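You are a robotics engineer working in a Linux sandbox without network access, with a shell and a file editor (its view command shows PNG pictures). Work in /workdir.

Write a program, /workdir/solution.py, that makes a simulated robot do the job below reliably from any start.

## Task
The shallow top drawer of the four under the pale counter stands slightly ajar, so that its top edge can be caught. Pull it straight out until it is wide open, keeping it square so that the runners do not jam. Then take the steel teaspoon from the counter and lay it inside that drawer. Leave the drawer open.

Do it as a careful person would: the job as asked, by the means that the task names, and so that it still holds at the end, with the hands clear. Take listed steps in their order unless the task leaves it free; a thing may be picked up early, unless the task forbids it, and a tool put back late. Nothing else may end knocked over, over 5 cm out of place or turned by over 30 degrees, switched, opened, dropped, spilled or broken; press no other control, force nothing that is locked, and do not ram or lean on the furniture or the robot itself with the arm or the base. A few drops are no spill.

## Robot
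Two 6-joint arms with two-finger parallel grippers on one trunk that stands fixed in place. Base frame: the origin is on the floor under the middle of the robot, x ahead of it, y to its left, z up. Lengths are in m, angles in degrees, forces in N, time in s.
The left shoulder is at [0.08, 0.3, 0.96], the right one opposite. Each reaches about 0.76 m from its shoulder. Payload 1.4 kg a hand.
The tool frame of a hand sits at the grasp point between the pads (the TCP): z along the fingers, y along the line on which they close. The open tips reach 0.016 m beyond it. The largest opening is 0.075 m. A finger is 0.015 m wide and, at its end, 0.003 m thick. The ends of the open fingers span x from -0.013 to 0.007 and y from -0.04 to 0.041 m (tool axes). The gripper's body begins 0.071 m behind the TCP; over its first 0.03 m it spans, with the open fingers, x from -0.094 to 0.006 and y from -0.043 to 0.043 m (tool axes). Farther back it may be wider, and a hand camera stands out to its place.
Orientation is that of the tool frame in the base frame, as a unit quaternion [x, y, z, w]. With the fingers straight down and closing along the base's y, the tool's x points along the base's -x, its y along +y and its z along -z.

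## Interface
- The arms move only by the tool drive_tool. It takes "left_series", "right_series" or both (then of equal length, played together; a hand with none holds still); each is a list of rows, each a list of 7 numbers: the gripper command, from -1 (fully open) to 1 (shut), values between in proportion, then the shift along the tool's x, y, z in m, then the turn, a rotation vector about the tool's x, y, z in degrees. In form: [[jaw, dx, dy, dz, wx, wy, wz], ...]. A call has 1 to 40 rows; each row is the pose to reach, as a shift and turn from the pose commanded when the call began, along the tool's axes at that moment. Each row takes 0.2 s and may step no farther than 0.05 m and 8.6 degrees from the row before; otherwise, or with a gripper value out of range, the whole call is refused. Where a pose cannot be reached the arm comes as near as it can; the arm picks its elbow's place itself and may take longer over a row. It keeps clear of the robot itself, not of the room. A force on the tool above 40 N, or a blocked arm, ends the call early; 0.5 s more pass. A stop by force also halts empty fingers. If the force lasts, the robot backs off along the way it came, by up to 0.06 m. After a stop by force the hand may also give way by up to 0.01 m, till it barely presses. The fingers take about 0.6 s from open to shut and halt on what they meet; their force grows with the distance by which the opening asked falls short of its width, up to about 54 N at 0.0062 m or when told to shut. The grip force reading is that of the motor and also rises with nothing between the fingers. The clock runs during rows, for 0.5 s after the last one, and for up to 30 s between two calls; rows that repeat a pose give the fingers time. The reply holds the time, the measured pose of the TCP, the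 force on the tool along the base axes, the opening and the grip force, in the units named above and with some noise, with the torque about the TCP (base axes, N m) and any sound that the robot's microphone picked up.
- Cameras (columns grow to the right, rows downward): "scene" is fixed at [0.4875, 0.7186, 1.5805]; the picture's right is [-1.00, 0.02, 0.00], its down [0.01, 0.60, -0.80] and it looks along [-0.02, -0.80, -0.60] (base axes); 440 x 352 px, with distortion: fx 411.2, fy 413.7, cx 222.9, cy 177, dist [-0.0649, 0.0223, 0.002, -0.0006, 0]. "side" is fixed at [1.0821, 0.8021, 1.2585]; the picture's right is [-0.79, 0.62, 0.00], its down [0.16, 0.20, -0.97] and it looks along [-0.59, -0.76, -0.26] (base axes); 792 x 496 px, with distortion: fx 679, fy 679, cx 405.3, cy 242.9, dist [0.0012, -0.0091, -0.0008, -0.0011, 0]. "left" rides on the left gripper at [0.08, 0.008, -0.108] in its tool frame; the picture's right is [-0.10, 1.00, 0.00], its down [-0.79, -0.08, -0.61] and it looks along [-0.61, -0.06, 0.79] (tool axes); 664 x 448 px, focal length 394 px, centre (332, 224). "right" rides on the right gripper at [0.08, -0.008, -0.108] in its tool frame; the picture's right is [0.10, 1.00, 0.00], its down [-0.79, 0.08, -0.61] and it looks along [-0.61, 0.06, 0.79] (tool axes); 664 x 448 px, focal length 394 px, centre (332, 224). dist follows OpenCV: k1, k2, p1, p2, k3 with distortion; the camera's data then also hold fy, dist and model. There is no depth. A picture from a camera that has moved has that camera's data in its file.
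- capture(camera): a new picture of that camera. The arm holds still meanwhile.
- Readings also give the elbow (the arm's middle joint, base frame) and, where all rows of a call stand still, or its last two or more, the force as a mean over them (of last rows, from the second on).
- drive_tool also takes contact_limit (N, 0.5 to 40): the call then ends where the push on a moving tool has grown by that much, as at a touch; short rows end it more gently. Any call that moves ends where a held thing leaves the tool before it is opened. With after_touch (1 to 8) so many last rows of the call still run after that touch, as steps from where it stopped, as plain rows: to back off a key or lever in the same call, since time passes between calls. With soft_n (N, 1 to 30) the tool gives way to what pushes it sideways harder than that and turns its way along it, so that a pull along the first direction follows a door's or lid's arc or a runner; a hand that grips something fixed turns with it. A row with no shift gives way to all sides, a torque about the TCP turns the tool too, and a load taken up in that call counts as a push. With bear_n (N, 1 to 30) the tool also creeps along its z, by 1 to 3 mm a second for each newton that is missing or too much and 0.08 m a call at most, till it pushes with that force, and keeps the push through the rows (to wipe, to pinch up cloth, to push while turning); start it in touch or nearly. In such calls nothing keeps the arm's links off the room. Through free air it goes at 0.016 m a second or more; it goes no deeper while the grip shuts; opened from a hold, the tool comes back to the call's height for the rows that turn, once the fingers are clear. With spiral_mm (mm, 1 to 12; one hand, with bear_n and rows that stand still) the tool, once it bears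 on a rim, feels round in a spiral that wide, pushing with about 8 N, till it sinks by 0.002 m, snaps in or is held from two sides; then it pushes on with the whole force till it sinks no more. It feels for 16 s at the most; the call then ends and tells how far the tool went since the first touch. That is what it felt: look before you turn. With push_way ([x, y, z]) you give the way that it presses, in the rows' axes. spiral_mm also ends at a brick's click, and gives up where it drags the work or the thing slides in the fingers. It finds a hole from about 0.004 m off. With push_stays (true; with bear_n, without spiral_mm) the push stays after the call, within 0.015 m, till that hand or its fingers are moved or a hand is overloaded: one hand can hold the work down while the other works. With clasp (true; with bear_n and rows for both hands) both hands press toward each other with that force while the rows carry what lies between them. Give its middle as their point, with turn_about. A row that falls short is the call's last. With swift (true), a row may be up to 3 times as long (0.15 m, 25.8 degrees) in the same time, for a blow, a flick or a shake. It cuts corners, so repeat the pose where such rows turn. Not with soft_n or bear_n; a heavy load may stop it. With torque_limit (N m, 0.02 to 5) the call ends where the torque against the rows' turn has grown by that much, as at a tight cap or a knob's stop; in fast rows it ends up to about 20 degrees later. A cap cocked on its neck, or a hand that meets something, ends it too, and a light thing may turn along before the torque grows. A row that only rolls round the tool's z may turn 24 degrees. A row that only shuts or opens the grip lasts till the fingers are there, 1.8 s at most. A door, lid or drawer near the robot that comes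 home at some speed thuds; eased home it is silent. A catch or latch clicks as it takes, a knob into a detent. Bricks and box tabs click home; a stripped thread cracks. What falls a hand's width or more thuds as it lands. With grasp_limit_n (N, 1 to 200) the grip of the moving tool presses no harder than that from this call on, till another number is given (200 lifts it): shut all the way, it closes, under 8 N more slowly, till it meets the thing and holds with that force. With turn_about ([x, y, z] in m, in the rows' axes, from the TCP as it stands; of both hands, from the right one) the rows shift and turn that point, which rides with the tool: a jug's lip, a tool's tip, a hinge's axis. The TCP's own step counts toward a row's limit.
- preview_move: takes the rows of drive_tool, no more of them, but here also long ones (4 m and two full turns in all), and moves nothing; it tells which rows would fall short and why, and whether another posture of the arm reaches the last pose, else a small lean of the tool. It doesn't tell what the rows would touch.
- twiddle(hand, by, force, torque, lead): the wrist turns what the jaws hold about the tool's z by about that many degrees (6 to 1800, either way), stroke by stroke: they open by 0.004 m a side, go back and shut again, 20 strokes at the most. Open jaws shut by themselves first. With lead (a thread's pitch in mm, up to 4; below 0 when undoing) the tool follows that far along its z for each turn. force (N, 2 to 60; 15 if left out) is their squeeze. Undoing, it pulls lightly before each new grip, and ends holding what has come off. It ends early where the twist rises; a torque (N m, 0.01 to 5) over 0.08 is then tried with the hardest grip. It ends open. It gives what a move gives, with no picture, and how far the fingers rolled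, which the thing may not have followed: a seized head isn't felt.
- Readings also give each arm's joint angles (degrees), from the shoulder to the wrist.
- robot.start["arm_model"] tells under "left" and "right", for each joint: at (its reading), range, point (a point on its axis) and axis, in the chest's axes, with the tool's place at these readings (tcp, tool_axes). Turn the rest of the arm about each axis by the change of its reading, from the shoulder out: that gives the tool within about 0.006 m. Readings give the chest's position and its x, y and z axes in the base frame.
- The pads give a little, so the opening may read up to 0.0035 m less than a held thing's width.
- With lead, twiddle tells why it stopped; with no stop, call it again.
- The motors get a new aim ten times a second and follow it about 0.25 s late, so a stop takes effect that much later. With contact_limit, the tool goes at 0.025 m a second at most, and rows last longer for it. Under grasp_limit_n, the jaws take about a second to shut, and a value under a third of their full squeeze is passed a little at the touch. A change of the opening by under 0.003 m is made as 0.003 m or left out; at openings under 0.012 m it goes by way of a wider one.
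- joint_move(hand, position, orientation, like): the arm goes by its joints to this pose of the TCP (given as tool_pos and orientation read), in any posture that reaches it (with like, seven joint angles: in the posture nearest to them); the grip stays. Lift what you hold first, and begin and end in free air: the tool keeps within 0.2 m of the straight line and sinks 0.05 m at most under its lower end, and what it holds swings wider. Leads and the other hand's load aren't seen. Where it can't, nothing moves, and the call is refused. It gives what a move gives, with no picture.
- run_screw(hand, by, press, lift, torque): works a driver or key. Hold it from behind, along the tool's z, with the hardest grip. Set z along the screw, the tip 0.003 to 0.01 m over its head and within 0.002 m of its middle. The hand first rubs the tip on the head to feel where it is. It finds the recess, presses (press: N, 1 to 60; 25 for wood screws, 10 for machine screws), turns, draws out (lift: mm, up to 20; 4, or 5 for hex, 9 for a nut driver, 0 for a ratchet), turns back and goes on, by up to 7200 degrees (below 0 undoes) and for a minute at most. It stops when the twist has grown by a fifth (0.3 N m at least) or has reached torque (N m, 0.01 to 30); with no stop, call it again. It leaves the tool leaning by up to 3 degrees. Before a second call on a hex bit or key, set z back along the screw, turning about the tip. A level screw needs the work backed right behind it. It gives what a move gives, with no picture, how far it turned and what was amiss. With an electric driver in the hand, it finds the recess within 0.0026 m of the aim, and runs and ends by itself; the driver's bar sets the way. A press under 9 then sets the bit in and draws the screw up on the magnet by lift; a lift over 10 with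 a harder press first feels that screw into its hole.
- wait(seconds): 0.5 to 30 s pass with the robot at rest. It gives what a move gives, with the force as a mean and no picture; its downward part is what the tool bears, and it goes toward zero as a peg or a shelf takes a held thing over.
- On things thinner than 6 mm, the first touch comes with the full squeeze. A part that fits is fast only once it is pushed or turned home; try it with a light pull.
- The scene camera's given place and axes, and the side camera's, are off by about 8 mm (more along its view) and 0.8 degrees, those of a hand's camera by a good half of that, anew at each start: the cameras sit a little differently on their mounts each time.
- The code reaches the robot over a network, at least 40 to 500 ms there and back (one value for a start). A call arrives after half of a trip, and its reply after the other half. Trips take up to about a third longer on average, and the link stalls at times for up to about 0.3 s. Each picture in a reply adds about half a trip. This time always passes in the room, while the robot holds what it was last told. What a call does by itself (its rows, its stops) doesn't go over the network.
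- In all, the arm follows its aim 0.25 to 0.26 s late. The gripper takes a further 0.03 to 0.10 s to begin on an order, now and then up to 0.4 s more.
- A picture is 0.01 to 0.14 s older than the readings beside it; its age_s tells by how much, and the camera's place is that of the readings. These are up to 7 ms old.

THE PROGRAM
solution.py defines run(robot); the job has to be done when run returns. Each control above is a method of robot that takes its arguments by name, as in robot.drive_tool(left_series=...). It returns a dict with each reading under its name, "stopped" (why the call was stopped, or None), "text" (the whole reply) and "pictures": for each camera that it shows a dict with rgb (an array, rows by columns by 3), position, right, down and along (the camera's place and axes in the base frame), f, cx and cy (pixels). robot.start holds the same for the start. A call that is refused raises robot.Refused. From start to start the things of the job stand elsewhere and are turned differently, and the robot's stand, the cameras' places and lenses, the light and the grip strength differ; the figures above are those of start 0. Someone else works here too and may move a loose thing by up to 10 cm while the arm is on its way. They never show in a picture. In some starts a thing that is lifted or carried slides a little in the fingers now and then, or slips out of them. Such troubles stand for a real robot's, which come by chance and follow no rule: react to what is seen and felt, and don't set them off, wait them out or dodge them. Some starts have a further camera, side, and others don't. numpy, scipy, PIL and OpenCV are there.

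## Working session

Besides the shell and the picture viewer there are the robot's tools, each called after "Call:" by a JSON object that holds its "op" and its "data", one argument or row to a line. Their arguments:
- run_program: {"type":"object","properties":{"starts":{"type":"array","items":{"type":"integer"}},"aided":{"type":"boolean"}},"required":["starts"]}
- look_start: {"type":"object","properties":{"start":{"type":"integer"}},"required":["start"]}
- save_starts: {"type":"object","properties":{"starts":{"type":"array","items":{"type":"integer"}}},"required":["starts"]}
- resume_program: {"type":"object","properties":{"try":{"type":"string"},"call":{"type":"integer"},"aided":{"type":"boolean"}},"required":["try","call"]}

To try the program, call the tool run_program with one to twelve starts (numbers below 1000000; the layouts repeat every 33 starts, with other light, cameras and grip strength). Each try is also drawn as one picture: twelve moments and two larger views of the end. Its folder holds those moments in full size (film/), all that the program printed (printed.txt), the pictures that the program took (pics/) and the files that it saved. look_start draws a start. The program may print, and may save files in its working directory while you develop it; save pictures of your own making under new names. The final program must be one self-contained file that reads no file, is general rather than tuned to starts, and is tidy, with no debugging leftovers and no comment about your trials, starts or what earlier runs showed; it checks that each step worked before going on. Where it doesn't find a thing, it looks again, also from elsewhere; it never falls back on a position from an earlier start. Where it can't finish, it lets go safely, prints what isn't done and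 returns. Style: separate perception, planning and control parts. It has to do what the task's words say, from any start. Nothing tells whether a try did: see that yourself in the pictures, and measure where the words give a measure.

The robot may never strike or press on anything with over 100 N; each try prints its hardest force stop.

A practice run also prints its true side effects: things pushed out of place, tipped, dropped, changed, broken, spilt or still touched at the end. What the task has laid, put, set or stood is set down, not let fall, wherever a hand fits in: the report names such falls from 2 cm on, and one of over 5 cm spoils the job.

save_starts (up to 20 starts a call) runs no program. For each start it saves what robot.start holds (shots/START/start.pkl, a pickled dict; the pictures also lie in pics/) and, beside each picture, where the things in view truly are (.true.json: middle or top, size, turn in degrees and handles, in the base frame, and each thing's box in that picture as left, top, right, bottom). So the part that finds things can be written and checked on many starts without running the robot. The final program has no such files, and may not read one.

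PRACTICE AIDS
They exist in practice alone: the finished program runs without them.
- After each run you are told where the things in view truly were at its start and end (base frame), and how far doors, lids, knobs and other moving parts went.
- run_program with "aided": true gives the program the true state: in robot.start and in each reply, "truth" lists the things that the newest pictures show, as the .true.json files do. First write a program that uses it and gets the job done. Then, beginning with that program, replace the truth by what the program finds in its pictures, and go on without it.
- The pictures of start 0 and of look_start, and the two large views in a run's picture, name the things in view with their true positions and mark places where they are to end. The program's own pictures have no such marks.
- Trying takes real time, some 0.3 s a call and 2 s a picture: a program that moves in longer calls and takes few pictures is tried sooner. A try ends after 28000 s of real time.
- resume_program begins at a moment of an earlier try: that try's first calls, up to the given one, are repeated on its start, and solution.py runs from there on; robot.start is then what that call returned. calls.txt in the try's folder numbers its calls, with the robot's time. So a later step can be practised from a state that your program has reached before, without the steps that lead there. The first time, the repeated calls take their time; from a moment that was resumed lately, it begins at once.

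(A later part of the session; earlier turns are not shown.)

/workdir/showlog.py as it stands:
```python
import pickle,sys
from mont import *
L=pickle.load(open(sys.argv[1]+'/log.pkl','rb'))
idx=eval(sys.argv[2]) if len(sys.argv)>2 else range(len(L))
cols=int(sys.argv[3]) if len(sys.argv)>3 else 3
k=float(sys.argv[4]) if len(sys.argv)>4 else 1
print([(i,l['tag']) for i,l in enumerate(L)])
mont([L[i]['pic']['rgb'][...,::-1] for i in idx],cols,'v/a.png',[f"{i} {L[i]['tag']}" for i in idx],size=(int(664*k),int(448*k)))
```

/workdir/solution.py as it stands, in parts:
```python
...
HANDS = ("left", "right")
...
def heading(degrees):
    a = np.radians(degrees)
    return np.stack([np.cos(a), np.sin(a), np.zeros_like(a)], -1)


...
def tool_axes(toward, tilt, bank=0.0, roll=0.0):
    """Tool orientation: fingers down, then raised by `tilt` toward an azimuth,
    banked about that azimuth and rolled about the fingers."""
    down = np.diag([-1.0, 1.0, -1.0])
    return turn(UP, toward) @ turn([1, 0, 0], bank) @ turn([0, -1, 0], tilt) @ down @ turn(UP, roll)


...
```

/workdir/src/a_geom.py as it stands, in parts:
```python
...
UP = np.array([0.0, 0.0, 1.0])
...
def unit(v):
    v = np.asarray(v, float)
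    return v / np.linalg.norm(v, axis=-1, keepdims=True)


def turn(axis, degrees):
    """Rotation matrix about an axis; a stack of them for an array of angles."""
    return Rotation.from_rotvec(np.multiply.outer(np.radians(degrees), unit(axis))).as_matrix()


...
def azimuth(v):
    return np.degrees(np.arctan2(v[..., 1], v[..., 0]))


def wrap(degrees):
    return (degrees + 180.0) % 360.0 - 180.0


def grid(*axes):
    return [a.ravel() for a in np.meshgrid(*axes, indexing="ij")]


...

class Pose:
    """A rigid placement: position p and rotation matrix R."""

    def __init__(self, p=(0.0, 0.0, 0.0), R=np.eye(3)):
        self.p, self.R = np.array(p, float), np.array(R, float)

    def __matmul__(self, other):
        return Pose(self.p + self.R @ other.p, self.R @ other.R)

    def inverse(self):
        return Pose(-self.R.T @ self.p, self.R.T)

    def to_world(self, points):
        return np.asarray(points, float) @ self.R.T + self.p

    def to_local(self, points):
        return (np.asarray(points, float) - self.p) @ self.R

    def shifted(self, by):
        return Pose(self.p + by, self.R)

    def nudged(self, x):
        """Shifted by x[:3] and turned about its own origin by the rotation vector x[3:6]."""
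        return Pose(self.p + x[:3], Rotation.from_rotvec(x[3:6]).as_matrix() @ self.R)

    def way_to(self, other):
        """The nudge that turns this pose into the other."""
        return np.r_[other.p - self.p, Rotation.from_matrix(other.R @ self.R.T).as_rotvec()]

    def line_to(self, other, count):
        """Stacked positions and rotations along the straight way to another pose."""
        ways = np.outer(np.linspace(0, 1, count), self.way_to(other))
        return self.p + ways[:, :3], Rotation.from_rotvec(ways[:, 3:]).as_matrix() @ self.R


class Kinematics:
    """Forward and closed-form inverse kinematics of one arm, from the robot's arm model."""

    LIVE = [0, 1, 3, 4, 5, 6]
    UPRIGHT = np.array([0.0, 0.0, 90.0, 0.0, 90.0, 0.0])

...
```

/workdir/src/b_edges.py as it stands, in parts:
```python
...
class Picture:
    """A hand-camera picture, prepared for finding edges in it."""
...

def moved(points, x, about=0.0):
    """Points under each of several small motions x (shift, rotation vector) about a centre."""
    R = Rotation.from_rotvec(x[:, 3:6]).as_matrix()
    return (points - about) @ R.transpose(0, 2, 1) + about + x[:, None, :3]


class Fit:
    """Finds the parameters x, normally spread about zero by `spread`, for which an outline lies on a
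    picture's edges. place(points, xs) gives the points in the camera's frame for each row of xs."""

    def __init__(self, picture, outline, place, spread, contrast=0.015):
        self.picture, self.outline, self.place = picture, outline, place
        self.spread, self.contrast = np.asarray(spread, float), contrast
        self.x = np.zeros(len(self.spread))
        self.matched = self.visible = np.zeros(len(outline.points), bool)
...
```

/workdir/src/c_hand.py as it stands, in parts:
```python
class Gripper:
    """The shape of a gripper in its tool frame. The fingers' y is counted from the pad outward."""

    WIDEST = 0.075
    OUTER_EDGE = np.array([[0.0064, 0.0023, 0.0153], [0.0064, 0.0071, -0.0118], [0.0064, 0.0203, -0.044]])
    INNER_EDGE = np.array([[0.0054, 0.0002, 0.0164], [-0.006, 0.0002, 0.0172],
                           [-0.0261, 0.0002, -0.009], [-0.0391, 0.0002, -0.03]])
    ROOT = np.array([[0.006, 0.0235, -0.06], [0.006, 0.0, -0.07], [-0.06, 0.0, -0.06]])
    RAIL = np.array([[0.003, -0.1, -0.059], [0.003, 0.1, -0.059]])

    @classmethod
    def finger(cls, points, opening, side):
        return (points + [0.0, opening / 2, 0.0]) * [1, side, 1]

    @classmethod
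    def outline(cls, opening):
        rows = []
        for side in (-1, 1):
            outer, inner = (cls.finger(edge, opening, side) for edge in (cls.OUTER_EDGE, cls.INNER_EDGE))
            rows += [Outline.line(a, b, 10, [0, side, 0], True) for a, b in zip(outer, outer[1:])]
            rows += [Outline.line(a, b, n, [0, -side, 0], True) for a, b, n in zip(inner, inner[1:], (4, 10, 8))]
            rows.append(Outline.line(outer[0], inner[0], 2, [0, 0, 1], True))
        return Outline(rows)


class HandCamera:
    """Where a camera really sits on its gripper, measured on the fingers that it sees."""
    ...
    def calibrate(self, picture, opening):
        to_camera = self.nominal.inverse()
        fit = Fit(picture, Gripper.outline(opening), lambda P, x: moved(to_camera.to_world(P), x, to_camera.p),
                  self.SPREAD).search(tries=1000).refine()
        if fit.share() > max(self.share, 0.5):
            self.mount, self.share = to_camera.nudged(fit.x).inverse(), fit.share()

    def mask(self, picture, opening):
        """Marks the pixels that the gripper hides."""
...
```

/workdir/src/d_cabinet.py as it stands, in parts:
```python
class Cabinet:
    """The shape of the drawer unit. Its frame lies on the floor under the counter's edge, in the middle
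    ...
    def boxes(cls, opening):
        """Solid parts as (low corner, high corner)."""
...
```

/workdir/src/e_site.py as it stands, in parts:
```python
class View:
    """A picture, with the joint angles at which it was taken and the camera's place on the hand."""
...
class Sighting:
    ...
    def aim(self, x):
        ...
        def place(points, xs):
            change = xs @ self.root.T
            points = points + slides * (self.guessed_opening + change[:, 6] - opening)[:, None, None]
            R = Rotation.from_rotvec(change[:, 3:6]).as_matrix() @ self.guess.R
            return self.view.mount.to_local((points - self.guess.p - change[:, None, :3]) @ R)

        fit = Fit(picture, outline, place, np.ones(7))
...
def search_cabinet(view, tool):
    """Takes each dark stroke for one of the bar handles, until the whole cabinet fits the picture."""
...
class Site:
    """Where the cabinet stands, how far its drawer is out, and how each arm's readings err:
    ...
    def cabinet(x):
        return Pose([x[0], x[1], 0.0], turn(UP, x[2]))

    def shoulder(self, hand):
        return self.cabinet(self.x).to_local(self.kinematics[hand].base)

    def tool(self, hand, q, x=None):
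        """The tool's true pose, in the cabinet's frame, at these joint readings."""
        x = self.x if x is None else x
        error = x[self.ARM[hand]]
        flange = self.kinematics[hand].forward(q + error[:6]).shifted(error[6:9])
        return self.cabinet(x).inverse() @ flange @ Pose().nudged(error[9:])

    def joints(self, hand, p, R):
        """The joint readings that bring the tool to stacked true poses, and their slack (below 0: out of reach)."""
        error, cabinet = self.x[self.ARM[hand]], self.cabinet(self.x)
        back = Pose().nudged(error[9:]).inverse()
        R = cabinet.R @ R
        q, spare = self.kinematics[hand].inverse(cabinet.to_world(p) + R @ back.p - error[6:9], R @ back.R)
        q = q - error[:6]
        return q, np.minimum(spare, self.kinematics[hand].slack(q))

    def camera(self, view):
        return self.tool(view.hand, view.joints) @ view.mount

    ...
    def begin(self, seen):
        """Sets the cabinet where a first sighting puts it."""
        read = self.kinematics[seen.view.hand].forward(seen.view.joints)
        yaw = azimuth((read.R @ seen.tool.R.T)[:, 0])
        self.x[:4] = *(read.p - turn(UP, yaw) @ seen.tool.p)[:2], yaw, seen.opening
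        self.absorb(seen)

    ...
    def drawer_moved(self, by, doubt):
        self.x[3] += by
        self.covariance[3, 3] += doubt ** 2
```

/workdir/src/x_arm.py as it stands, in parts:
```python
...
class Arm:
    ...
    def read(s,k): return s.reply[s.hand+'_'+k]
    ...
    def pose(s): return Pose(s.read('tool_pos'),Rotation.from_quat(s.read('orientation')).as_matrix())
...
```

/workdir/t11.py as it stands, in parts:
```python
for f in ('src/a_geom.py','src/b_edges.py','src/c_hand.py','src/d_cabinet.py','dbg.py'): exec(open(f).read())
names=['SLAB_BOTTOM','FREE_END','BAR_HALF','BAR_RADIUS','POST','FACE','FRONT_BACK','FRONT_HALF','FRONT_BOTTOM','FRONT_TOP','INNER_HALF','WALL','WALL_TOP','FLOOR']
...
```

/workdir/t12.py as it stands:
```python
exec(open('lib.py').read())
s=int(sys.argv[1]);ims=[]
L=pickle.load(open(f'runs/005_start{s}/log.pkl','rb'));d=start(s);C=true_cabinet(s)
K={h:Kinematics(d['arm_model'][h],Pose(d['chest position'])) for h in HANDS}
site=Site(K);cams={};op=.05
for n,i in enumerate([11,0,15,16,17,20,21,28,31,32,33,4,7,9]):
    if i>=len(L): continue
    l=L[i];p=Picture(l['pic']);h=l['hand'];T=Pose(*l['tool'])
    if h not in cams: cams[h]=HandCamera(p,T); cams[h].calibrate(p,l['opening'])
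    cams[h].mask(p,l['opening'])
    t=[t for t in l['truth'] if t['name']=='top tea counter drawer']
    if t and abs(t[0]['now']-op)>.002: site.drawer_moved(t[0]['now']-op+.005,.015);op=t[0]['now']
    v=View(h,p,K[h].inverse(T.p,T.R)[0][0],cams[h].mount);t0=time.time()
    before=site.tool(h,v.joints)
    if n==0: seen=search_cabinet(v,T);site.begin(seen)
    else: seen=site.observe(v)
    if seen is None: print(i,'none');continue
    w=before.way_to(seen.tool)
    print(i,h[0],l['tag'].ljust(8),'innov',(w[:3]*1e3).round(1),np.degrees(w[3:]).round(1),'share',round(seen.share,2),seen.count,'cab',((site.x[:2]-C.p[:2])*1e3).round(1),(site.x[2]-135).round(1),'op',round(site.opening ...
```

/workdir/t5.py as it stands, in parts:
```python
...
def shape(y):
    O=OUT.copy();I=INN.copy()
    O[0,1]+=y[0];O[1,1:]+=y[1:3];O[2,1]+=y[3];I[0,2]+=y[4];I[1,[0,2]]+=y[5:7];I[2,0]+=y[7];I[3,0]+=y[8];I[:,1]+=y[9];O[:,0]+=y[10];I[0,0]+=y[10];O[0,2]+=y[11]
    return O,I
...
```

```bash
cd /workdir; python - <<'EOF'
s=open('src/a_geom.py').read()
a=s.index('class Pose:')
s=s[:a]+'''class Pose:
    """A rigid placement (position p, rotation matrix R), or a stack of them."""

    def __init__(self, p=(0.0, 0.0, 0.0), R=np.eye(3)):
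        p, R = np.asarray(p, float), np.asarray(R, float)
        stack = np.broadcast_shapes(p.shape[:-1], R.shape[:-2])
        self.p, self.R = np.broadcast_to(p, stack + (3,)).copy(), np.broadcast_to(R, stack + (3, 3)).copy()

    def __getitem__(self, index):
        return Pose(self.p[index], self.R[index])

    def __matmul__(self, other):
        return Pose(self.p + (self.R @ other.p[..., None])[..., 0], self.R @ other.R)

    def inverse(self):
        return Pose(R=self.R.swapaxes(-1, -2)) @ Pose(-self.p)

    def to_world(self, points):
        return np.asarray(points, float) @ self.R.swapaxes(-1, -2) + (self.p[:, None] if self.p.ndim > 1 else self.p)

    def to_local(self, points):
        return self.inverse().to_world(points)

    def shifted(self, by):
        return Pose(self.p + by, self.R)

    def backed_off(self, by):
        return self.shifted(-by * self.R[..., 2])

    def nudged(self, x):
        """Shifted by x[:3] and turned about its own origin by the rotation vector x[3:6]."""
        return Pose(self.p + x[..., :3], Rotation.from_rotvec(x[..., 3:6]).as_matrix() @ self.R)

    def way_to(self, other):
        """The nudge that turns this pose into the other."""
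        rotation = Rotation.from_matrix(other.R @ self.R.swapaxes(-1, -2))
        return np.concatenate([other.p - self.p, rotation.as_rotvec()], -1)

    def line_to(self, other, count=20):
        return self.nudged(np.outer(np.linspace(0, 1, count), self.way_to(other)))


class Kinematics:
    """Forward and closed-form inverse kinematics of one arm, from the robot's arm model."""

    LIVE = [0, 1, 3, 4, 5, 6]
    UPRIGHT = np.array([0.0, 0.0, 90.0, 0.0, 90.0, 0.0])

    def __init__(self, model, chest):
        self.at = np.array(model["at"], float)[self.LIVE]
        self.range = np.array(model["range"], float)[self.LIVE]
        self.points = chest.to_world(np.array(model["point"], float)[self.LIVE])
        self.axes = unit(np.array(model["axis"], float)[self.LIVE] @ chest.R.T)
        self.tool = chest @ Pose(model["tcp"], Rotation.from_matrix(np.transpose(model["tool_axes"])).as_matrix())
        links = self.links(self.UPRIGHT)
        points = np.array([link.to_world(point) for link, point in zip(links, self.points)])
        axes = np.array([link.R @ axis for link, axis in zip(links, self.axes)])
        wrist = np.array([points[4, 0], points[0, 1], points[5, 2]])
        self.upright, self.base = self.forward(self.UPRIGHT), points[0]
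        self.signs = np.sign([axes[0, 2], axes[4, 2], axes[5, 0]])
        self.wrist_in_tool = self.upright.to_local(wrist)
        planar = [complex(p[0] - self.base[0], p[2]) for p in (points[1], points[2], points[3], wrist)]
        self.shoulder = planar[0]
        self.upper_arm, self.forearm, self.knuckle = np.diff(planar)

    def links(self, q):
        """How far each link has moved from where the model shows it."""
        links = [Pose()]
        for point, axis, angle in zip(self.points, self.axes, (q - self.at).T):
            R = turn(axis, angle)
            links.append(links[-1] @ Pose(point - R @ point, R))
        return links[1:]

    def forward(self, q):
        return self.links(q)[-1] @ self.tool

    def inverse(self, pose):
        """Elbow-up joint angles, and by how many mm the arm could stretch further."""
        wrist = pose.p + pose.R @ self.wrist_in_tool
        radial = wrist - self.base
        yaw = azimuth(radial)
        M = turn(UP, -yaw) @ pose.R @ self.upright.R.T
        pitch = np.arctan2(-M[..., 2, 0], M[..., 0, 0])
        swing = np.degrees(np.arcsin(np.clip(M[..., 1, 0], -1, 1)))
        roll = np.degrees(np.arctan2(-M[..., 1, 2], M[..., 1, 1]))
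        span = np.hypot(radial[..., 0], radial[..., 1]) + 1j * wrist[..., 2] - self.shoulder
        span = span - self.knuckle * np.exp(-1j * pitch)
        a, b = abs(self.upper_arm), abs(self.forearm)
        bend = np.arccos(np.clip((abs(span) ** 2 - a * a - b * b) / (2 * a * b), -1, 1))
        lift = np.angle(self.upper_arm) - np.angle(span) + np.angle(a + b * np.exp(-1j * bend))
        elbow = bend + np.angle(self.forearm / self.upper_arm)
        q = self.UPRIGHT + np.stack([self.signs[0] * yaw, np.degrees(lift), np.degrees(elbow),
                                     wrap(np.degrees(pitch - lift - elbow)),
                                     self.signs[1] * swing, self.signs[2] * roll], -1)
        return q, (a + b - abs(span)) * 1000.0

    def slack(self, q):
        """How far joint angles are from a joint's end (degrees) or from a straight elbow (mm)."""
        a, b = abs(self.upper_arm), abs(self.forearm)
        bend = np.radians(q[..., 2] - self.UPRIGHT[2]) - np.angle(self.forearm / self.upper_arm)
        stretch = np.sign(bend) * (a + b - abs(a + b * np.exp(1j * bend))) * 1000.0
        return np.minimum(np.minimum(q - self.range[:, 0], self.range[:, 1] - q).min(-1) - 4.0, stretch - 2.0)
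'''
open('src/a_geom.py','w').write(s)
s=open('src/e_site.py').read()
a=s.index('    def joints(self, hand, p, R):');b=s.index('    def camera(self, view):')
s=s[:a]+'''    def joints(self, hand, tool):
        """The joint readings that bring the tool to a true pose, and their slack (below 0: out of reach)."""
        error = self.x[self.ARM[hand]]
        flange = self.cabinet(self.x) @ tool @ Pose().nudged(error[9:]).inverse()
        q, spare = self.kinematics[hand].inverse(flange.shifted(-error[6:9]))
        q = q - error[:6]
        return q, np.minimum(spare, self.kinematics[hand].slack(q))

'''+s[b:]
s=s.replace('''            R = Rotation.from_rotvec(change[:, 3:6]).as_matrix() @ self.guess.R
            return self.view.mount.to_local((points - self.guess.p - change[:, None, :3]) @ R)
''','''            return (self.guess.nudged(change) @ self.view.mount).to_local(points)
''')
open('src/e_site.py','w').write(s)
s=open('src/c_hand.py').read()
s=s.replace('''    @classmethod
    def outline(cls, opening):''','''    @classmethod
    def fingertips(cls, opening):
        """Spheres (x, y, z, radius) on the fingers' ends."""
        corners = np.r_[cls.OUTER_EDGE[:1], cls.INNER_EDGE[1:2]]
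        return np.c_[np.concatenate([cls.finger(corners, opening, side) for side in (-1, 1)]), np.zeros(4)]

    @classmethod
    def spheres(cls, opening):
        """Spheres that cover the rest of the fingers, the gripper's body, the wrist and the camera."""
        corners = np.r_[cls.OUTER_EDGE[1:], cls.INNER_EDGE[2:], cls.ROOT]
        fingers = np.concatenate([cls.finger(corners, opening, side) for side in (-1, 1)])
        body = np.stack(grid([-0.08, -0.045, -0.008], [-0.04, 0.0, 0.04], [-0.085], [0.016]), 1)
        return np.r_[np.c_[fingers, np.zeros(len(fingers))], body, cls.WRIST, cls.CAMERA]

    @classmethod
    def outline(cls, opening):''')
s=s.replace('''
    @classmethod
    def finger(''','''    WRIST = np.array([[-0.044, 0.0, z, 0.04] for z in (-0.125, -0.17, -0.21)])
    CAMERA = np.array([[0.04, 0.0, -0.1, 0.015], [0.08, 0.0, -0.108, 0.028]])

    @classmethod
    def finger(''',1)
s=s.replace("lambda P, x: moved(to_camera.to_world(P), x, to_camera.p),\n                  self.SPREAD)","lambda points, xs: to_camera.nudged(xs).to_world(points),\n                  self.SPREAD)")
open('src/c_hand.py','w').write(s)
s=open('src/b_edges.py').read()
a=s.index('def moved(');b=s.index('class Fit:')
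open('src/b_edges.py','w').write(s[:a]+s[b:])
EOF
sed -i 's/K\[h\].inverse(T.p,T.R)\[0\]\[0\]/K[h].inverse(T)[0]/' t12.py; python t12.py 5 | head -5; python showlog.py runs/005_start5 "[26,27]" 2 1.3
```

```text
11 l survey   innov [  60.1 -193.3    1.1] [   2.6    2.6 -133.9] share 0.97 250 cab [  5.  -11.6] -0.7 op 0.0497 0.05 2.9
0 r r0       innov [-7.7 13.1 -2.8] [ 3.8 -2.8 -3.3] share 0.91 178 cab [8.3 0.2] 0.2 op 0.0498 0.05 1.8
15 l far      innov [-8.5 -6.7 -6. ] [-0.2 -1.1  0. ] share 0.93 127 cab [ 6.  -0.2] 0.2 op 0.0499 0.05 1.1
16 l mid      innov [-0.3 -0.5 -0.3] [ 0.  -0.1 -0. ] share 0.9 95 cab [ 5.9 -0.1] 0.2 op 0.0499 0.05 0.8
17 l near     innov [-0.7 -0.3 -1.1] [-0.  -0.1 -0.1] share 0.9 80 cab [ 5.9 -0.2] 0.2 op 0.0499 0.05 0.8
[(0, 'r0'), (1, 'r_grip'), (2, 'r_grip'), (3, 'r_grip'), (4, 'r_stack'), (5, 'r_stack'), (6, 'r_stack'), (7, 'r_stack'), (8, 'r_stack'), (9, 'r_stack'), (10, 'r_stack'), (11, 'survey'), (12, 'l_grip'), (13, 'l_grip'), (14, 'l_grip'), (15, 'far'), (16, 'mid'), (17, 'near'), (18, 'at'), (19, 'pull'), (20, 'back'), (21, 'above'), (22, 'down'), (23, 'edge'), (24, 'pull2'), (25, 'up'), (26, 'scene'), (27, 'side'), (28, 'r_over'), (29, 'r_over'), (30, 'r_over'), (31, 'spoon'), (32, 'spoon')]
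```

```bash
cd /workdir; cat > src/f_things.py <<'EOF'


class Spoon:
    LENGTH = 0.14


class Mug:
    RADIUS, HEIGHT, HANDLE = 0.04, 0.095, 0.037
EOF
cat > src/p_plan.py <<'EOF'


# ======================================================================
# Planning: poses and paths, all in the cabinet's frame
# ======================================================================

def lookout(yaw):
    """Joint angles that hold the hand high and near the shoulder, with its camera looking ahead and down."""
    return np.array([yaw, -3.0, 86.0, 72.0, 90.0, 0.0])


def polyline(corners, count=12):
    return np.concatenate([np.linspace(a, b, count) for a, b in zip(corners, corners[1:])])


def shortfall(value, wanted):
    """0 where the value is as large as wanted, 1 where it is zero."""
    return np.maximum(1.0 - value / wanted, 0.0) ** 2


class Pick:
    """How to take the spoon: by which hand, where to look at it from and where to pinch it."""

    OPENING = 0.05

    def __init__(self, hand, grasp, toward, tilt, cost):
        self.hand, self.grasp, self.toward, self.tilt, self.cost = hand, grasp, toward, tilt, cost
        self.hover, self.above = self.approach(grasp, toward)

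    @staticmethod
    def approach(grasp, toward):
        ahead = heading(toward)
        return grasp.shifted(0.06 * UP - 0.05 * ahead), grasp.shifted(0.025 * UP - 0.008 * ahead)


class Planner:
    WIDE_OPEN = Cabinet.TRAVEL - 0.015
    BAR_OPENING = 0.046
    PINCH_POINT = np.array([0.0, 0.0, 0.011])

    def __init__(self, site):
        self.site, self.mugs = site, []

    def distance(self, points):
        """Signed distance from points to the nearest part of the cabinet or a mug."""
        x, z = self.site.opening, Cabinet.BAR_HEIGHTS[0]
        bar = [[x + Cabinet.FACE, -Cabinet.BAR_HALF, z - 0.006], [x + 0.006, Cabinet.BAR_HALF, z + 0.006]]
        gaps = [np.maximum(low - points, points - high) for low, high in np.r_[Cabinet.boxes(x), [bar]]]
        for mug in self.mugs:
            aside = np.linalg.norm(points[..., :2] - mug[:2], axis=-1) - Mug.RADIUS
            gaps.append(np.stack([aside, points[..., 2] - mug[2] - Mug.HEIGHT], -1))
        return np.min([np.linalg.norm(gap.clip(0), axis=-1) + gap.max(-1).clip(max=0) for gap in gaps], 0)

    def clearance(self, tools, spheres):
        return (self.distance(tools.to_world(spheres[:, :3])) - spheres[:, 3]).min(-1)

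    def slack(self, hand, *tools):
        return np.min([self.site.joints(hand, tool)[1] for tool in tools], 0)

    def route(self, hand, start, goal):
        """A path of joint angles that keeps clear of the room, by way of higher postures where needed."""
        spheres = np.r_[Gripper.spheres(Gripper.WIDEST), Gripper.fingertips(Gripper.WIDEST)]
        best = (np.inf, None)
        for first, last in zip(*grid([0.0, 0.2, 0.5, 1.0], [0.0, 0.2, 0.5, 1.0])):
            path = polyline([start, start + first * (lookout(start[0]) - start),
                             goal + last * (lookout(goal[0]) - goal), goal])
            room = self.clearance(self.site.tool(hand, path), spheres)
            wanted = min(room[0], room[-1], 0.04)
            cost = 200 * (wanted - room.min()) + first + last
            if room.min() > min(wanted, 0.01) - 0.004 and cost < best[0]:
                best = (cost, path)
        return best[1]

    def pull(self):
        """The hand and its grasp on the middle of the bar with which one straight pull opens the drawer."""
        roll, swing, pitch = grid([-90.0, 90.0], np.arange(-35.0, 36.0, 5.0), np.arange(10.0, 46.0, 2.5))
        R = turn([0, -1, 0], pitch) @ turn(UP, swing) @ tool_axes(180.0, 90.0, roll=roll)
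        grasps = Pose([self.site.opening, 0.0, Cabinet.BAR_HEIGHTS[0]], R).backed_off(-0.003)
        stroke = [grasps.shifted([x, 0, 0]) for x in np.linspace(0, self.WIDE_OPEN - self.site.opening, 10)]
        options = []
        for hand in HANDS:
            slack = self.slack(hand, grasps.backed_off(0.09), *stroke, stroke[-1].backed_off(0.05))
            cost = 10 * shortfall(slack, 20.0) + (swing / 30) ** 2 + ((pitch - 20) / 20) ** 2
            options.append((np.where(slack > -3, cost, np.inf).min(), hand, grasps[cost.argmin()]))
        cost, hand, grasp = min(options, key=lambda option: option[0])
        return (hand, grasp) if cost < np.inf else None

    def viewpoint(self, hand, target, distance):
        """Joint angles that show a point from about this far, in the free picture above the fingers."""
        aside, tilt, away = grid(np.arange(-40.0, 41.0, 10.0), np.arange(10.0, 46.0, 2.5), np.arange(0.8, 1.5, 0.1))
        R = tool_axes(azimuth(target - self.site.shoulder(hand)) + aside, tilt)
        sight = unit([-0.38, 0.0, 0.92])
        tools = Pose(target, R) @ Pose(Gripper.CAMERA[-1, :3] + np.outer(away * distance, sight)).inverse()
        q, slack = self.site.joints(hand, tools)
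        room = self.clearance(tools, np.r_[Gripper.spheres(Gripper.WIDEST), Gripper.fingertips(Gripper.WIDEST)])
        high_enough = (tools.p[:, 2] > Cabinet.TOP + Mug.HEIGHT + 0.04) | (tools.p[:, 0] > 0.08)
        cost = (aside / 30) ** 2 + (tilt / 25) ** 2 + ((away - 1) / 0.3) ** 2 + shortfall(slack, 8.0)
        cost[(slack < 0) | (room < 0.04) | ~high_enough] = np.inf
        return q[cost.argmin()] if cost.min() < np.inf else None

    def resting(self, point, toward, tilt):
        """Tool poses that pinch at a point of a level surface, with the fingertips just on it."""
        R = tool_axes(toward, tilt)
        lowest = Pose(R=R).to_world(Gripper.fingertips(0.0)[:, :3])[..., 2].min(-1)
        return Pose(point - (R @ self.PINCH_POINT) * [1, 1, 0] - np.multiply.outer(lowest, UP), R)

    def pick(self, spoon):
        """The best way to pinch the spoon's handle, or None. The closing fingers turn a skew spoon straight."""
        along, aside, tilt = grid([0.0, -0.015, -0.03], np.arange(-70.0, 71.0, 5.0), np.arange(10.0, 66.0, 2.5))
        points = spoon.to_world(np.outer(along, [1, 0, 0]))
        picks = []
        for hand in HANDS:
            toward = azimuth(points - self.site.shoulder(hand)) + aside
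            skew = np.abs(wrap(2 * (toward - azimuth(spoon.R[:, 0])))) / 2
            grasps = self.resting(points, toward, tilt)
            hover, above = Pick.approach(grasps, toward)
            slack = self.slack(hand, grasps, hover, above)
            room = self.clearance(grasps, Gripper.spheres(Pick.OPENING))
            cost = ((skew / 25) ** 2 + (aside / 50) ** 2 + ((tilt - 25) / 20) ** 2 + (along / 0.03) ** 2
                    + 4 * shortfall(slack, 12.0) + 10 * shortfall(room, 0.018))
            cost[(slack < 0) | (room < 0.0) | (skew > 60)] = np.inf
            i = cost.argmin()
            picks.append(Pick(hand, grasps[i], toward[i], tilt[i], cost[i]))
        best = min(picks, key=lambda pick: pick.cost)
        return best if best.cost < np.inf else None

    def place(self, pick):
        """The tool pose that lays the picked spoon flat on the drawer's floor, well away from its walls."""
        front = self.site.opening + Cabinet.INNER_FRONT
        x, y, aside = grid(np.arange(0.06, front, 0.02), np.arange(-0.16, 0.17, 0.02), np.arange(-45.0, 46.0, 7.5))
        points = np.c_[x, y, np.full(len(x), Cabinet.FLOOR)]
        toward = azimuth(points - self.site.shoulder(pick.hand)) + aside
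        tools = self.resting(points, toward, min(pick.tilt, 40.0))
        high = tools.shifted((Cabinet.TOP + 0.04 - Cabinet.FLOOR) * UP)
        slack = self.slack(pick.hand, tools, high)
        spheres = Gripper.spheres(Pick.OPENING)
        room = np.min([self.clearance(tools.shifted(z * UP), spheres) for z in (0.0, 0.05, 0.1)], 0)
        ends = np.abs(heading(toward)) * (Spoon.LENGTH / 2 + 0.03)
        margin = np.min([x - ends[:, 0], front - x - ends[:, 0], Cabinet.INNER_HALF - np.abs(y) - ends[:, 1]], 0)
        cost = (4 * shortfall(slack, 10.0) + 10 * shortfall(room, 0.02) + 3 * shortfall(margin, 0.06)
                + (wrap(toward - pick.toward) / 60) ** 2 + (np.linalg.norm(points - pick.grasp.p, axis=1) / 0.3) ** 2)
        cost[(slack < 0) | (room < 0.0) | (margin < 0.0)] = np.inf
        return tools[cost.argmin()] if cost.min() < np.inf else None

    def carry(self, pick, start, place):
        """A low path from the start to above the place, which keeps the spoon over the counter or the drawer."""
        ends = pick.grasp.p + np.outer(np.linspace(-0.09, 0.09, 5), heading(pick.toward))
        spheres = np.r_[Gripper.spheres(0.0), np.c_[pick.grasp.to_local(ends), np.full(len(ends), 0.012)]]
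        best = (np.inf, None)
        for x, y, rise, share in zip(*grid([-0.09, -0.045, 0.0], [0.08, 0.13, 0.18], [0.03, 0.06, 0.12], [0.0, 0.6])):
            z = max(Cabinet.TOP + 0.016 + rise, start.p[2])
            turned = start.nudged(share * start.way_to(place)).R
            corners = [start, Pose([*start.p[:2], z], start.R), Pose([x, y, z], turned), Pose([*place.p[:2], z], place.R)]
            legs = [a.line_to(b, 10) for a, b in zip(corners, corners[1:])]
            tools = Pose(np.concatenate([leg.p for leg in legs]), np.concatenate([leg.R for leg in legs]))
            q, slack = self.site.joints(pick.hand, tools)
            room = self.clearance(tools[5:], spheres).min()
            steps = np.linalg.norm(np.diff(tools.p, axis=0), axis=1)
            overhang = np.minimum(tools.p[1:, 0] + 0.04, np.abs(tools.p[1:, 1]) - Cabinet.INNER_HALF + 0.06).clip(0)
            cost = (3 * steps.sum() + 10 * rise + 1000 * steps @ overhang
                    + 4 * shortfall(slack.min(), 5.0) + 10 * shortfall(room, 0.025))
            if slack.min() > -2 and cost < best[0]:
                best = (cost, q)
        return best[1]
EOF
cat > src/r_arm.py <<'EOF'


# ======================================================================
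# Control
# ======================================================================

class Stuck(Exception):
    """A step of the job cannot be done."""


class Arm:
    """Moves one arm along paths of joint angles and takes its pictures."""

    ROW_TURN, MOST_ROWS = 6.0, 40

    def __init__(self, robot, readings, site, hand):
        self.robot, self.readings, self.site, self.hand = robot, readings, site, hand
        self.kinematics, self.jaw = site.kinematics[hand], -1.0
        picture = Picture(robot.start["pictures"][hand])
        self.camera = HandCamera(picture, self.read_pose)
        self.camera.calibrate(picture, self.opening)
        self.camera_settled = False

    @property
    def opening(self):
        return self.readings[self.hand + "_opening"]

    @property
    def read_pose(self):
        return Pose(self.readings[self.hand + "_tool_pos"],
                    Rotation.from_quat(self.readings[self.hand + "_orientation"]).as_matrix())

    @property
    def joints(self):
        return self.kinematics.inverse(self.read_pose)[0]

    @property
    def pose(self):
        return self.site.tool(self.hand, self.joints)

    def look(self):
        picture = Picture(self.robot.capture(camera=self.hand)["pictures"][self.hand])
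        if not self.camera_settled:
            self.camera.calibrate(picture, self.opening)
            self.camera_settled = self.camera.share > 0
        self.camera.mask(picture, self.opening)
        q = self.kinematics.inverse(picture.camera @ self.camera.nominal.inverse())[0]
        return View(self.hand, picture, q, self.camera.mount)

    def send(self, shifts, turns, **options):
        """One call of rows. Returns whether it ran to its end."""
        rows = np.c_[np.full(len(shifts), self.jaw), shifts, turns].tolist()
        reply = self.robot.drive_tool(**{self.hand + "_series": rows}, **options)
        self.readings.update(reply)
        return not reply["stopped"]

    def follow(self, path, pace=0.03, **options):
        """Drives from where the arm stands through a dense path of joint angles, `pace` metres to a row.
        Returns whether nothing stopped it."""
        path = np.r_[[self.joints], path]
        poses = self.kinematics.forward(path)
        steps = poses[:-1].way_to(poses[1:])
        rows = np.maximum(np.linalg.norm(steps[:, :3], axis=1) / pace,
                          np.degrees(np.linalg.norm(steps[:, 3:], axis=1)) / self.ROW_TURN)
        rows = np.r_[0.0, np.cumsum(rows + 1e-6)]
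        at = np.linspace(0, rows[-1], int(np.ceil(rows[-1])) + 1)
        poses = self.kinematics.forward(np.stack([np.interp(at, rows, angles) for angles in path.T], 1))
        for first in range(0, len(at) - 1, self.MOST_ROWS):
            moves = poses[first].inverse() @ poses[first + 1:first + 1 + self.MOST_ROWS]
            if not self.send(moves.p, Rotation.from_matrix(moves.R).as_rotvec(degrees=True), **options):
                return False
        return True

    def move(self, goal, pace=0.02, **options):
        """Drives straight to a true pose."""
        return self.follow(self.site.joints(self.hand, self.pose.line_to(goal))[0], pace, **options)

    def settle(self, goal, within=0.003, pace=0.02):
        """Drives straight to a true pose and makes up for what the soft joints fall short by."""
        for _ in range(3):
            if not self.move(goal, pace):
                return False
            if np.linalg.norm(self.pose.p - goal.p) < within:
                break
        return True

    def grip(self, opening, **options):
        self.jaw = float(np.clip(1 - 2 * opening / Gripper.WIDEST, -1, 1))
        self.send(np.zeros((1, 3)), np.zeros((1, 3)), **options)
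EOF
cat > src/s_job.py <<'EOF'


class Job:
    INWARD = {"left": -1.0, "right": 1.0}
    OPEN_ENOUGH = 0.92 * Cabinet.TRAVEL

    def __init__(self, robot):
        self.robot, readings = robot, dict(robot.start)
        chest = Pose(readings["chest position"], Rotation.from_matrix(np.transpose(readings["chest axes"])).as_matrix())
        self.site = Site({hand: Kinematics(readings["arm_model"][hand], chest) for hand in HANDS})
        self.planner = Planner(self.site)
        self.arms = {hand: Arm(robot, readings, self.site, hand) for hand in HANDS}

    def travel(self, arm, goal):
        path = self.planner.route(arm.hand, arm.joints, goal)
        return path is not None and arm.follow(path)

    def park(self, arm):
        return self.travel(arm, lookout(-25.0 * self.INWARD[arm.hand]))

    def look(self, arm):
        view = arm.look()
        view.sighting = self.site.observe(view)
        return view

    def find_cabinet(self):
        """Raises both hands and turns each in turn until its camera shows the drawers."""
        for arm in self.arms.values():
            lift = arm.read_pose.line_to(arm.read_pose.shifted(0.08 * UP))
            path = arm.kinematics.inverse(lift)[0]
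            arm.follow(np.r_[path, polyline([path[-1], lookout(0.0)])])
        for arm in self.arms.values():
            for inward in (30.0, 5.0, 55.0, -25.0, -55.0):
                arm.follow(polyline([arm.joints, lookout(inward * self.INWARD[arm.hand])]))
                view = arm.look()
                seen = search_cabinet(view, arm.kinematics.forward(view.joints))
                if seen is not None:
                    self.site.begin(seen)
                    self.park(arm)
                    return
            arm.follow(polyline([arm.joints, lookout(-25.0 * self.INWARD[arm.hand])]))
        raise Stuck("the drawers were not found")

    def calibrate_arms(self):
        """Shows each arm the handles, which tells how its readings err."""
        for arm in self.arms.values():
            for target, distance in (([0.0, 0.0, 0.72], 0.55), ([0.05, 0.0, 0.8], 0.35)):
                goal = self.planner.viewpoint(arm.hand, np.array(target), distance)
                if goal is not None and self.travel(arm, goal):
                    self.look(arm)
            self.park(arm)

    def open_drawer(self):
        for _ in range(4):
            if self.site.opening > self.OPEN_ENOUGH:
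                return
            plan = self.planner.pull()
            if plan is None:
                raise Stuck("the drawer's handle is out of reach")
            self.pull_drawer(self.arms[plan[0]], plan[1].R)
        if self.site.opening < self.OPEN_ENOUGH:
            raise Stuck("the drawer did not come wide open")

    def pull_drawer(self, arm, R):
        def on_bar():
            return Pose([self.site.opening, 0.0, Cabinet.BAR_HEIGHTS[0]], R).backed_off(-0.003)

        arm.grip(Planner.BAR_OPENING)
        if not self.travel(arm, self.site.joints(arm.hand, on_bar().backed_off(0.09))[0]):
            return
        self.look(arm)
        arm.settle(on_bar().backed_off(0.04))
        self.look(arm)
        if arm.settle(on_bar(), 0.005, pace=0.01):
            arm.grip(0.0)
            start = arm.pose
            if 0.005 < arm.opening < 0.02:
                arm.move(start.shifted([Planner.WIDE_OPEN - self.site.opening, 0, 0]), pace=0.012, soft_n=6)
            self.site.drawer_moved(arm.pose.p[0] - start.p[0], 0.02)
            arm.grip(Planner.BAR_OPENING)
        arm.move(arm.pose.backed_off(0.05), pace=0.015)
        self.look(arm)
        self.park(arm)
EOF
cat > src/y_dev.py <<'EOF'


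import pickle,time
np.set_printoptions(precision=4,suppress=True,linewidth=170)
LOG=[];TRUTH={};VERBOSE=[True]
def note(*a):
    print(*a)
class Spy:
    def __init__(s,robot): s.robot,s.start,s.Refused=robot,robot.start,robot.Refused; s.job=None; s.take(robot.start)
    def take(s,r):
        for t in r.get('truth') or []: TRUTH[t['name']]=t
    def capture(s,camera):
        r=s.robot.capture(camera=camera); s.take(r); s.last=r
        if camera in HANDS: s.pending=r
        return r
    def drive_tool(s,**kw):
        r=s.robot.drive_tool(**kw); s.take(r)
        h='left' if 'left_series' in kw else 'right';rows=kw[h+'_series']
        extra={k:v for k,v in r.items() if not(k.startswith(('left_','right_','chest')) or k in('text','t','truth','pictures','stopped') or 'joints allow' in k)}
        if VERBOSE[0] or r['stopped'] or extra:
            P=s.job.arms[h].kinematics.inverse(Pose(r[h+'_tool_pos'],Rotation.from_quat(r[h+'_orientation']).as_matrix()))[0]
            note(' ',h[0],'t',r['t'],'n',len(rows),'at',s.job.site.tool(h,P).p.round(4),'q',P.round(),'F',r[h+'_ft_force'],'op',r[h+'_opening'],r[h+'_grasp_force'],r['stopped'] or '',extra or '')
        return r
    def __getattr__(s,k): return getattr(s.robot,k)
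_look=Arm.look
def look(arm):
    v=_look(arm);r=arm.robot.pending
    LOG.append(dict(hand=arm.hand,pic=r['pictures'][arm.hand],truth=r.get('truth'),q=v.joints,opening=arm.opening,mount=(v.mount.p,v.mount.R),x=arm.site.x.copy(),P=arm.site.covariance.copy(),tag=TAG[0]))
    return v
TAG=['']
Arm.look=look
_obs=Site.observe
def observe(site,view):
    before=site.tool(view.hand,view.joints);seen=_obs(site,view)
    if seen is None: note('  look',len(LOG)-1,'none')
    else:
        w=before.way_to(seen.tool);note('  look',len(LOG)-1,TAG[0],'innov',(w[:3]*1e3).round(1),np.degrees(w[3:]).round(1),'share',round(seen.share,2),seen.count,'open',round(site.opening,4))
    LOG[-1].update(x=site.x.copy(),P=site.covariance.copy())
    return seen
Site.observe=observe
def save():
    with open('log.pkl','wb') as f: pickle.dump(LOG,f)
def true_frame(robot):
    t=[t for t in robot.start['truth'] if t['name']=='top tea counter drawer'][0]
    return Pose((np.array(t['handles'][0])-heading(135.)*t['now'])*[1,1,0],turn(UP,135))
EOF
cat > e4.py <<'EOF'
def run(robot):
    robot=Spy(robot);C=true_frame(robot)
    job=robot.job=Job(robot)
    def spoon():
        t=TRUTH['teaspoon'];return C.inverse()@Pose(np.array(t['centre'])*[1,1,0]+UP*t['foot_top_z'][0],turn(UP,t['yaw']))
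    try:
        job.find_cabinet();TAG[0]='cal';job.calibrate_arms();TAG[0]='pull';job.open_drawer()
        note('opening',job.site.opening,TRUTH['top tea counter drawer']['now'])
        arm=job.arms['right'];TAG[0]='over'
        for y in (.4,.15):
            q=job.planner.viewpoint('right',np.array([-.07,y,.91]),.38)
            if q is not None and job.travel(arm,q): job.look(arm)
        if 'mug' in TRUTH: job.planner.mugs=[C.to_local(TRUTH['mug']['centre'])*[1,1,0]+UP*.91]
        TAG[0]='hover'
        for k in range(4):
            sp=spoon();pick=job.planner.pick(sp)
            note('spoon',sp.p,azimuth(sp.R[:,0]).round(),'r',np.linalg.norm((sp.p-job.site.shoulder('right'))[:2]).round(3),pick and (pick.hand,pick.toward.round(),pick.tilt,pick.cost.round(1)))
            if pick is None: return
            arm=job.arms[pick.hand]
            job.travel(arm,job.site.joints(arm.hand,pick.hover)[0]);job.look(arm)
            arm.grip(Pick.OPENING);robot.capture('scene');job.look(arm)
            if np.linalg.norm(spoon().p-sp.p)<.005: break
        TAG[0]='grasp'
        arm.settle(pick.above);job.look(arm);note('goal',pick.grasp.p)
        arm.move(pick.grasp,pace=.006);job.look(arm)
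        arm.grip(0);job.look(arm)
        if 'side' in robot.start['pictures']: robot.capture('side')
        TAG[0]='held';arm.move(pick.above,pace=.008);job.look(arm);note(TRUTH['teaspoon'])
        place=job.planner.place(pick);note('place',place.p)
        arm.follow(job.planner.carry(pick,arm.pose,place),pace=.02);job.look(arm)
        arm.settle(place.shifted(UP*.02));arm.move(place,pace=.006);job.look(arm);note(TRUTH['teaspoon'])
        arm.grip(.04);TAG[0]='laid';arm.move(place.shifted(UP*.12));job.look(arm)
        q=job.planner.viewpoint(arm.hand,place.p,.35)
        if q is not None and job.travel(arm,q): job.look(arm)
        job.park(arm)
    finally: save()
EOF
cat > mk.sh <<'EOF'
#!/bin/bash
cat src/[a-w]_*.py src/y_dev.py $1 > solution.py; python -m py_compile solution.py
EOF
chmod +x mk.sh; ./mk.sh e4.py
```

```text
(no output)
```

Call:
{"op": "run_program", "data": {
  "starts": [7],
  "aided": true
}}

```text
start 7: the program crashed; ended at 91 s after 54 calls; force stops 0; side effects: teaspoon is still touched; picture: runs/006_start7/film.png
truly, at the start (base frame, m): top tea counter drawer middle [0.886, -0.196, 0.787], slid to 0.05 (shut 0.0, open 0.475); teaspoon middle [0.66, -0.205, 0.917], turned 21.0 degrees; kitchen timer middle [0.361, -0.601, 0.927], turned -135.0 degrees; dial middle [0.361, -0.601, 0.958], turned to 0.0 degrees (shut 0.0, open 355.0); electric cooking pot heat dial middle [0.596, -0.61, 0.962], turned to 210.0 degrees (shut 210.0, open 0.0); left tea counter cupboard door middle [0.42, -0.454, 0.515], turned to 0.0 degrees (shut 0.0, open 94.0); mug middle [0.83, -0.274, 0.957], turned -115.0 degrees
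truly, at the end (base frame, m): top tea counter drawer middle [0.596, 0.094, 0.787], slid to 0.4602 (shut 0.0, open 0.475); teaspoon middle [0.593, -0.271, 0.92], turned 18.0 degrees; top tea counter drawer inside top [0.643, 0.047, 0.768], turned -135.0 degrees; mug middle [0.83, -0.274, 0.957], turned -115.0 degrees; electric cooking pot heat dial middle [0.596, -0.61, 0.962], turned to 210.0 degrees (shut 210.0, open 0.0); mug middle [0.9, -0.132, 0.957], turned -155.0 degrees; kitchen timer middle [0.361, -0.601, 0.927], turned -135.0 degrees; dial middle [0.361, -0.601, 0.958], turned to 0.0 degrees (shut 0.0, open 355.0); second tea counter drawer middle [0.922, -0.232, 0.641], slid to 0.0 (shut 0.0, open 0.475); electric cooking pot middle [0.688, -0.702, 1.005], turned -135.0 degrees; kettle switch middle [1.03, -0.206, 0.948], turned to 0.0 degrees (shut 0.0, open 14.0)
truly, parts that move: top tea counter drawer slides from 0 (shut) to 475 (open) mm: 50 at the start, 49.9 to 460.2 on the way, 460.2 at the end; dial turns from 0 (shut) to 355 (open) degrees: 0 at the start, 0 to 0 on the way, 0 at the end; electric cooking pot heat dial turns from 210 (shut) to 0 (open) degrees: 210 at the start, 210 to 210 on the way, 210 at the end; left tea counter cupboard door turns from 0 (shut) to 94 (open) degrees: 0 at the start, 0 to 0 on the way, 0 at the end; second tea counter drawer slides from 0 (shut) to 475 (open) mm: 0 at the start, 0 to 0 on the way, 0 at the end; kettle switch turns from 0 (shut) to 14 (open) degrees: 0 at the start, 0 to 0 on the way, 0 at the end; third tea counter drawer slides from 0 (shut) to 475 (open) mm: 0 at the start, 0 to 0 on the way, 0 at the end
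.0  
  look 10 none
spoon [-0.0412  0.1662  0.91  ] -114.0 r 0.612 ('right', np.float64(-116.0), np.float64(42.5), np.float64(0.8))
  r t 72.7 n 5 at [-0.0166  0.2177  0.9925] q [ 6. 39. 58. 43. 83. -8.] F [2.6, 0.6, 3.1] op 0.075 0.2  
  look 11 hover innov [-1.1 -1.2 -0. ] [ 0.  -0.2  0.2] share 0.73 38 open 0.4666
  r t 74.8 n 1 at [-0.0171  0.2164  0.9924] q [ 6. 39. 58. 43. 83. -8.] F [-0.3, -0.1, 0.2] op 0.0499 0.2  
  look 12 hover innov [-0.7 -0.4 -0. ] [ 0.  -0.1  0.1] share 0.71 49 open 0.4666
spoon [-0.0469  0.2539  0.91  ] -111.0 r 0.545 ('right', np.float64(-117.0), np.float64(30.0), np.float64(0.2))
  r t 77.5 n 3 at [-0.0262  0.3001  0.9756] q [  0.  37.  59.  58.  82. -14.] F [9.4, 0.3, 3.8] op 0.0499 0.0  
  look 13 none
  r t 79.4 n 1 at [-0.0258  0.3005  0.9751] q [  0.  37.  59.  58.  82. -14.] F [6.4, 0.5, 1.7] op 0.0499 0.1  
  look 14 hover innov [-0.1  0.1  0.1] [-0.   0.1  0. ] share 0.62 28 open 0.4666
  r t 82.1 n 3 at [-0.0383  0.2693  0.9589] q [  1.  46.  48.  59.  82. -13.] F [-12.3, -0.9, -3.6] op 0.0499 0.0  
  r t 83.0 n 1 at [-0.0405  0.267   0.9518] q [  1.  47.  47.  59.  82. -13.] F [2.8, -0.2, 1.4] op 0.0499 0.0  
  look 15 grasp innov [-2.6  0.1 -0.4] [-0.  0.  0.] share 0.68 28 open 0.4665
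goal [-0.0444  0.2588  0.9265]
  r t 85.8 n 5 at [-0.0447  0.2571  0.9305] q [  2.  49.  49.  55.  82. -13.] F [-9.2, 0.0, -1.0] op 0.0499 0.2  
  look 16 grasp innov [-1.8 -0.3 -0. ] [-0.   0.1 -0.1] share 0.69 27 open 0.4665
  r t 88.3 n 1 at [-0.045   0.2567  0.9305] q [  2.  49.  49.  55.  83. -12.] F [-0.6, 0.1, 0.9] op 0.0048 57.2  
  look 17 grasp innov [-1.2 -0.1 -0.2] [ 0.   0.  -0.1] share 0.86 60 open 0.4665
  r t 90.9 n 3 at [-0.0406  0.2642  0.9337] q [  2.  49.  48.  58.  83. -13.] F [7.7, 0.3, -0.8] op 0.0048 56.8  
  look 18 held innov [-0.6 -0.2  0.4] [-0.1 -0.1  0.1] share 0.73 52 open 0.4665
{'name': 'teaspoon', 'centre': [0.593, -0.271, 0.92], 'size': [0.14, 0.029, 0.014], 'yaw': 18.0, 'tilt': 5, 'foot_top_z': [0.909, 0.931], 'handles': [[0.575, -0.277, 0.92]]}
Traceback (most recent call last):
  File "solution.py", line 1046, in run
    place=job.planner.place(pick);note('place',place.p)
                                               ^^^^^^^
AttributeError: 'NoneType' object has no attribute 'p'
```

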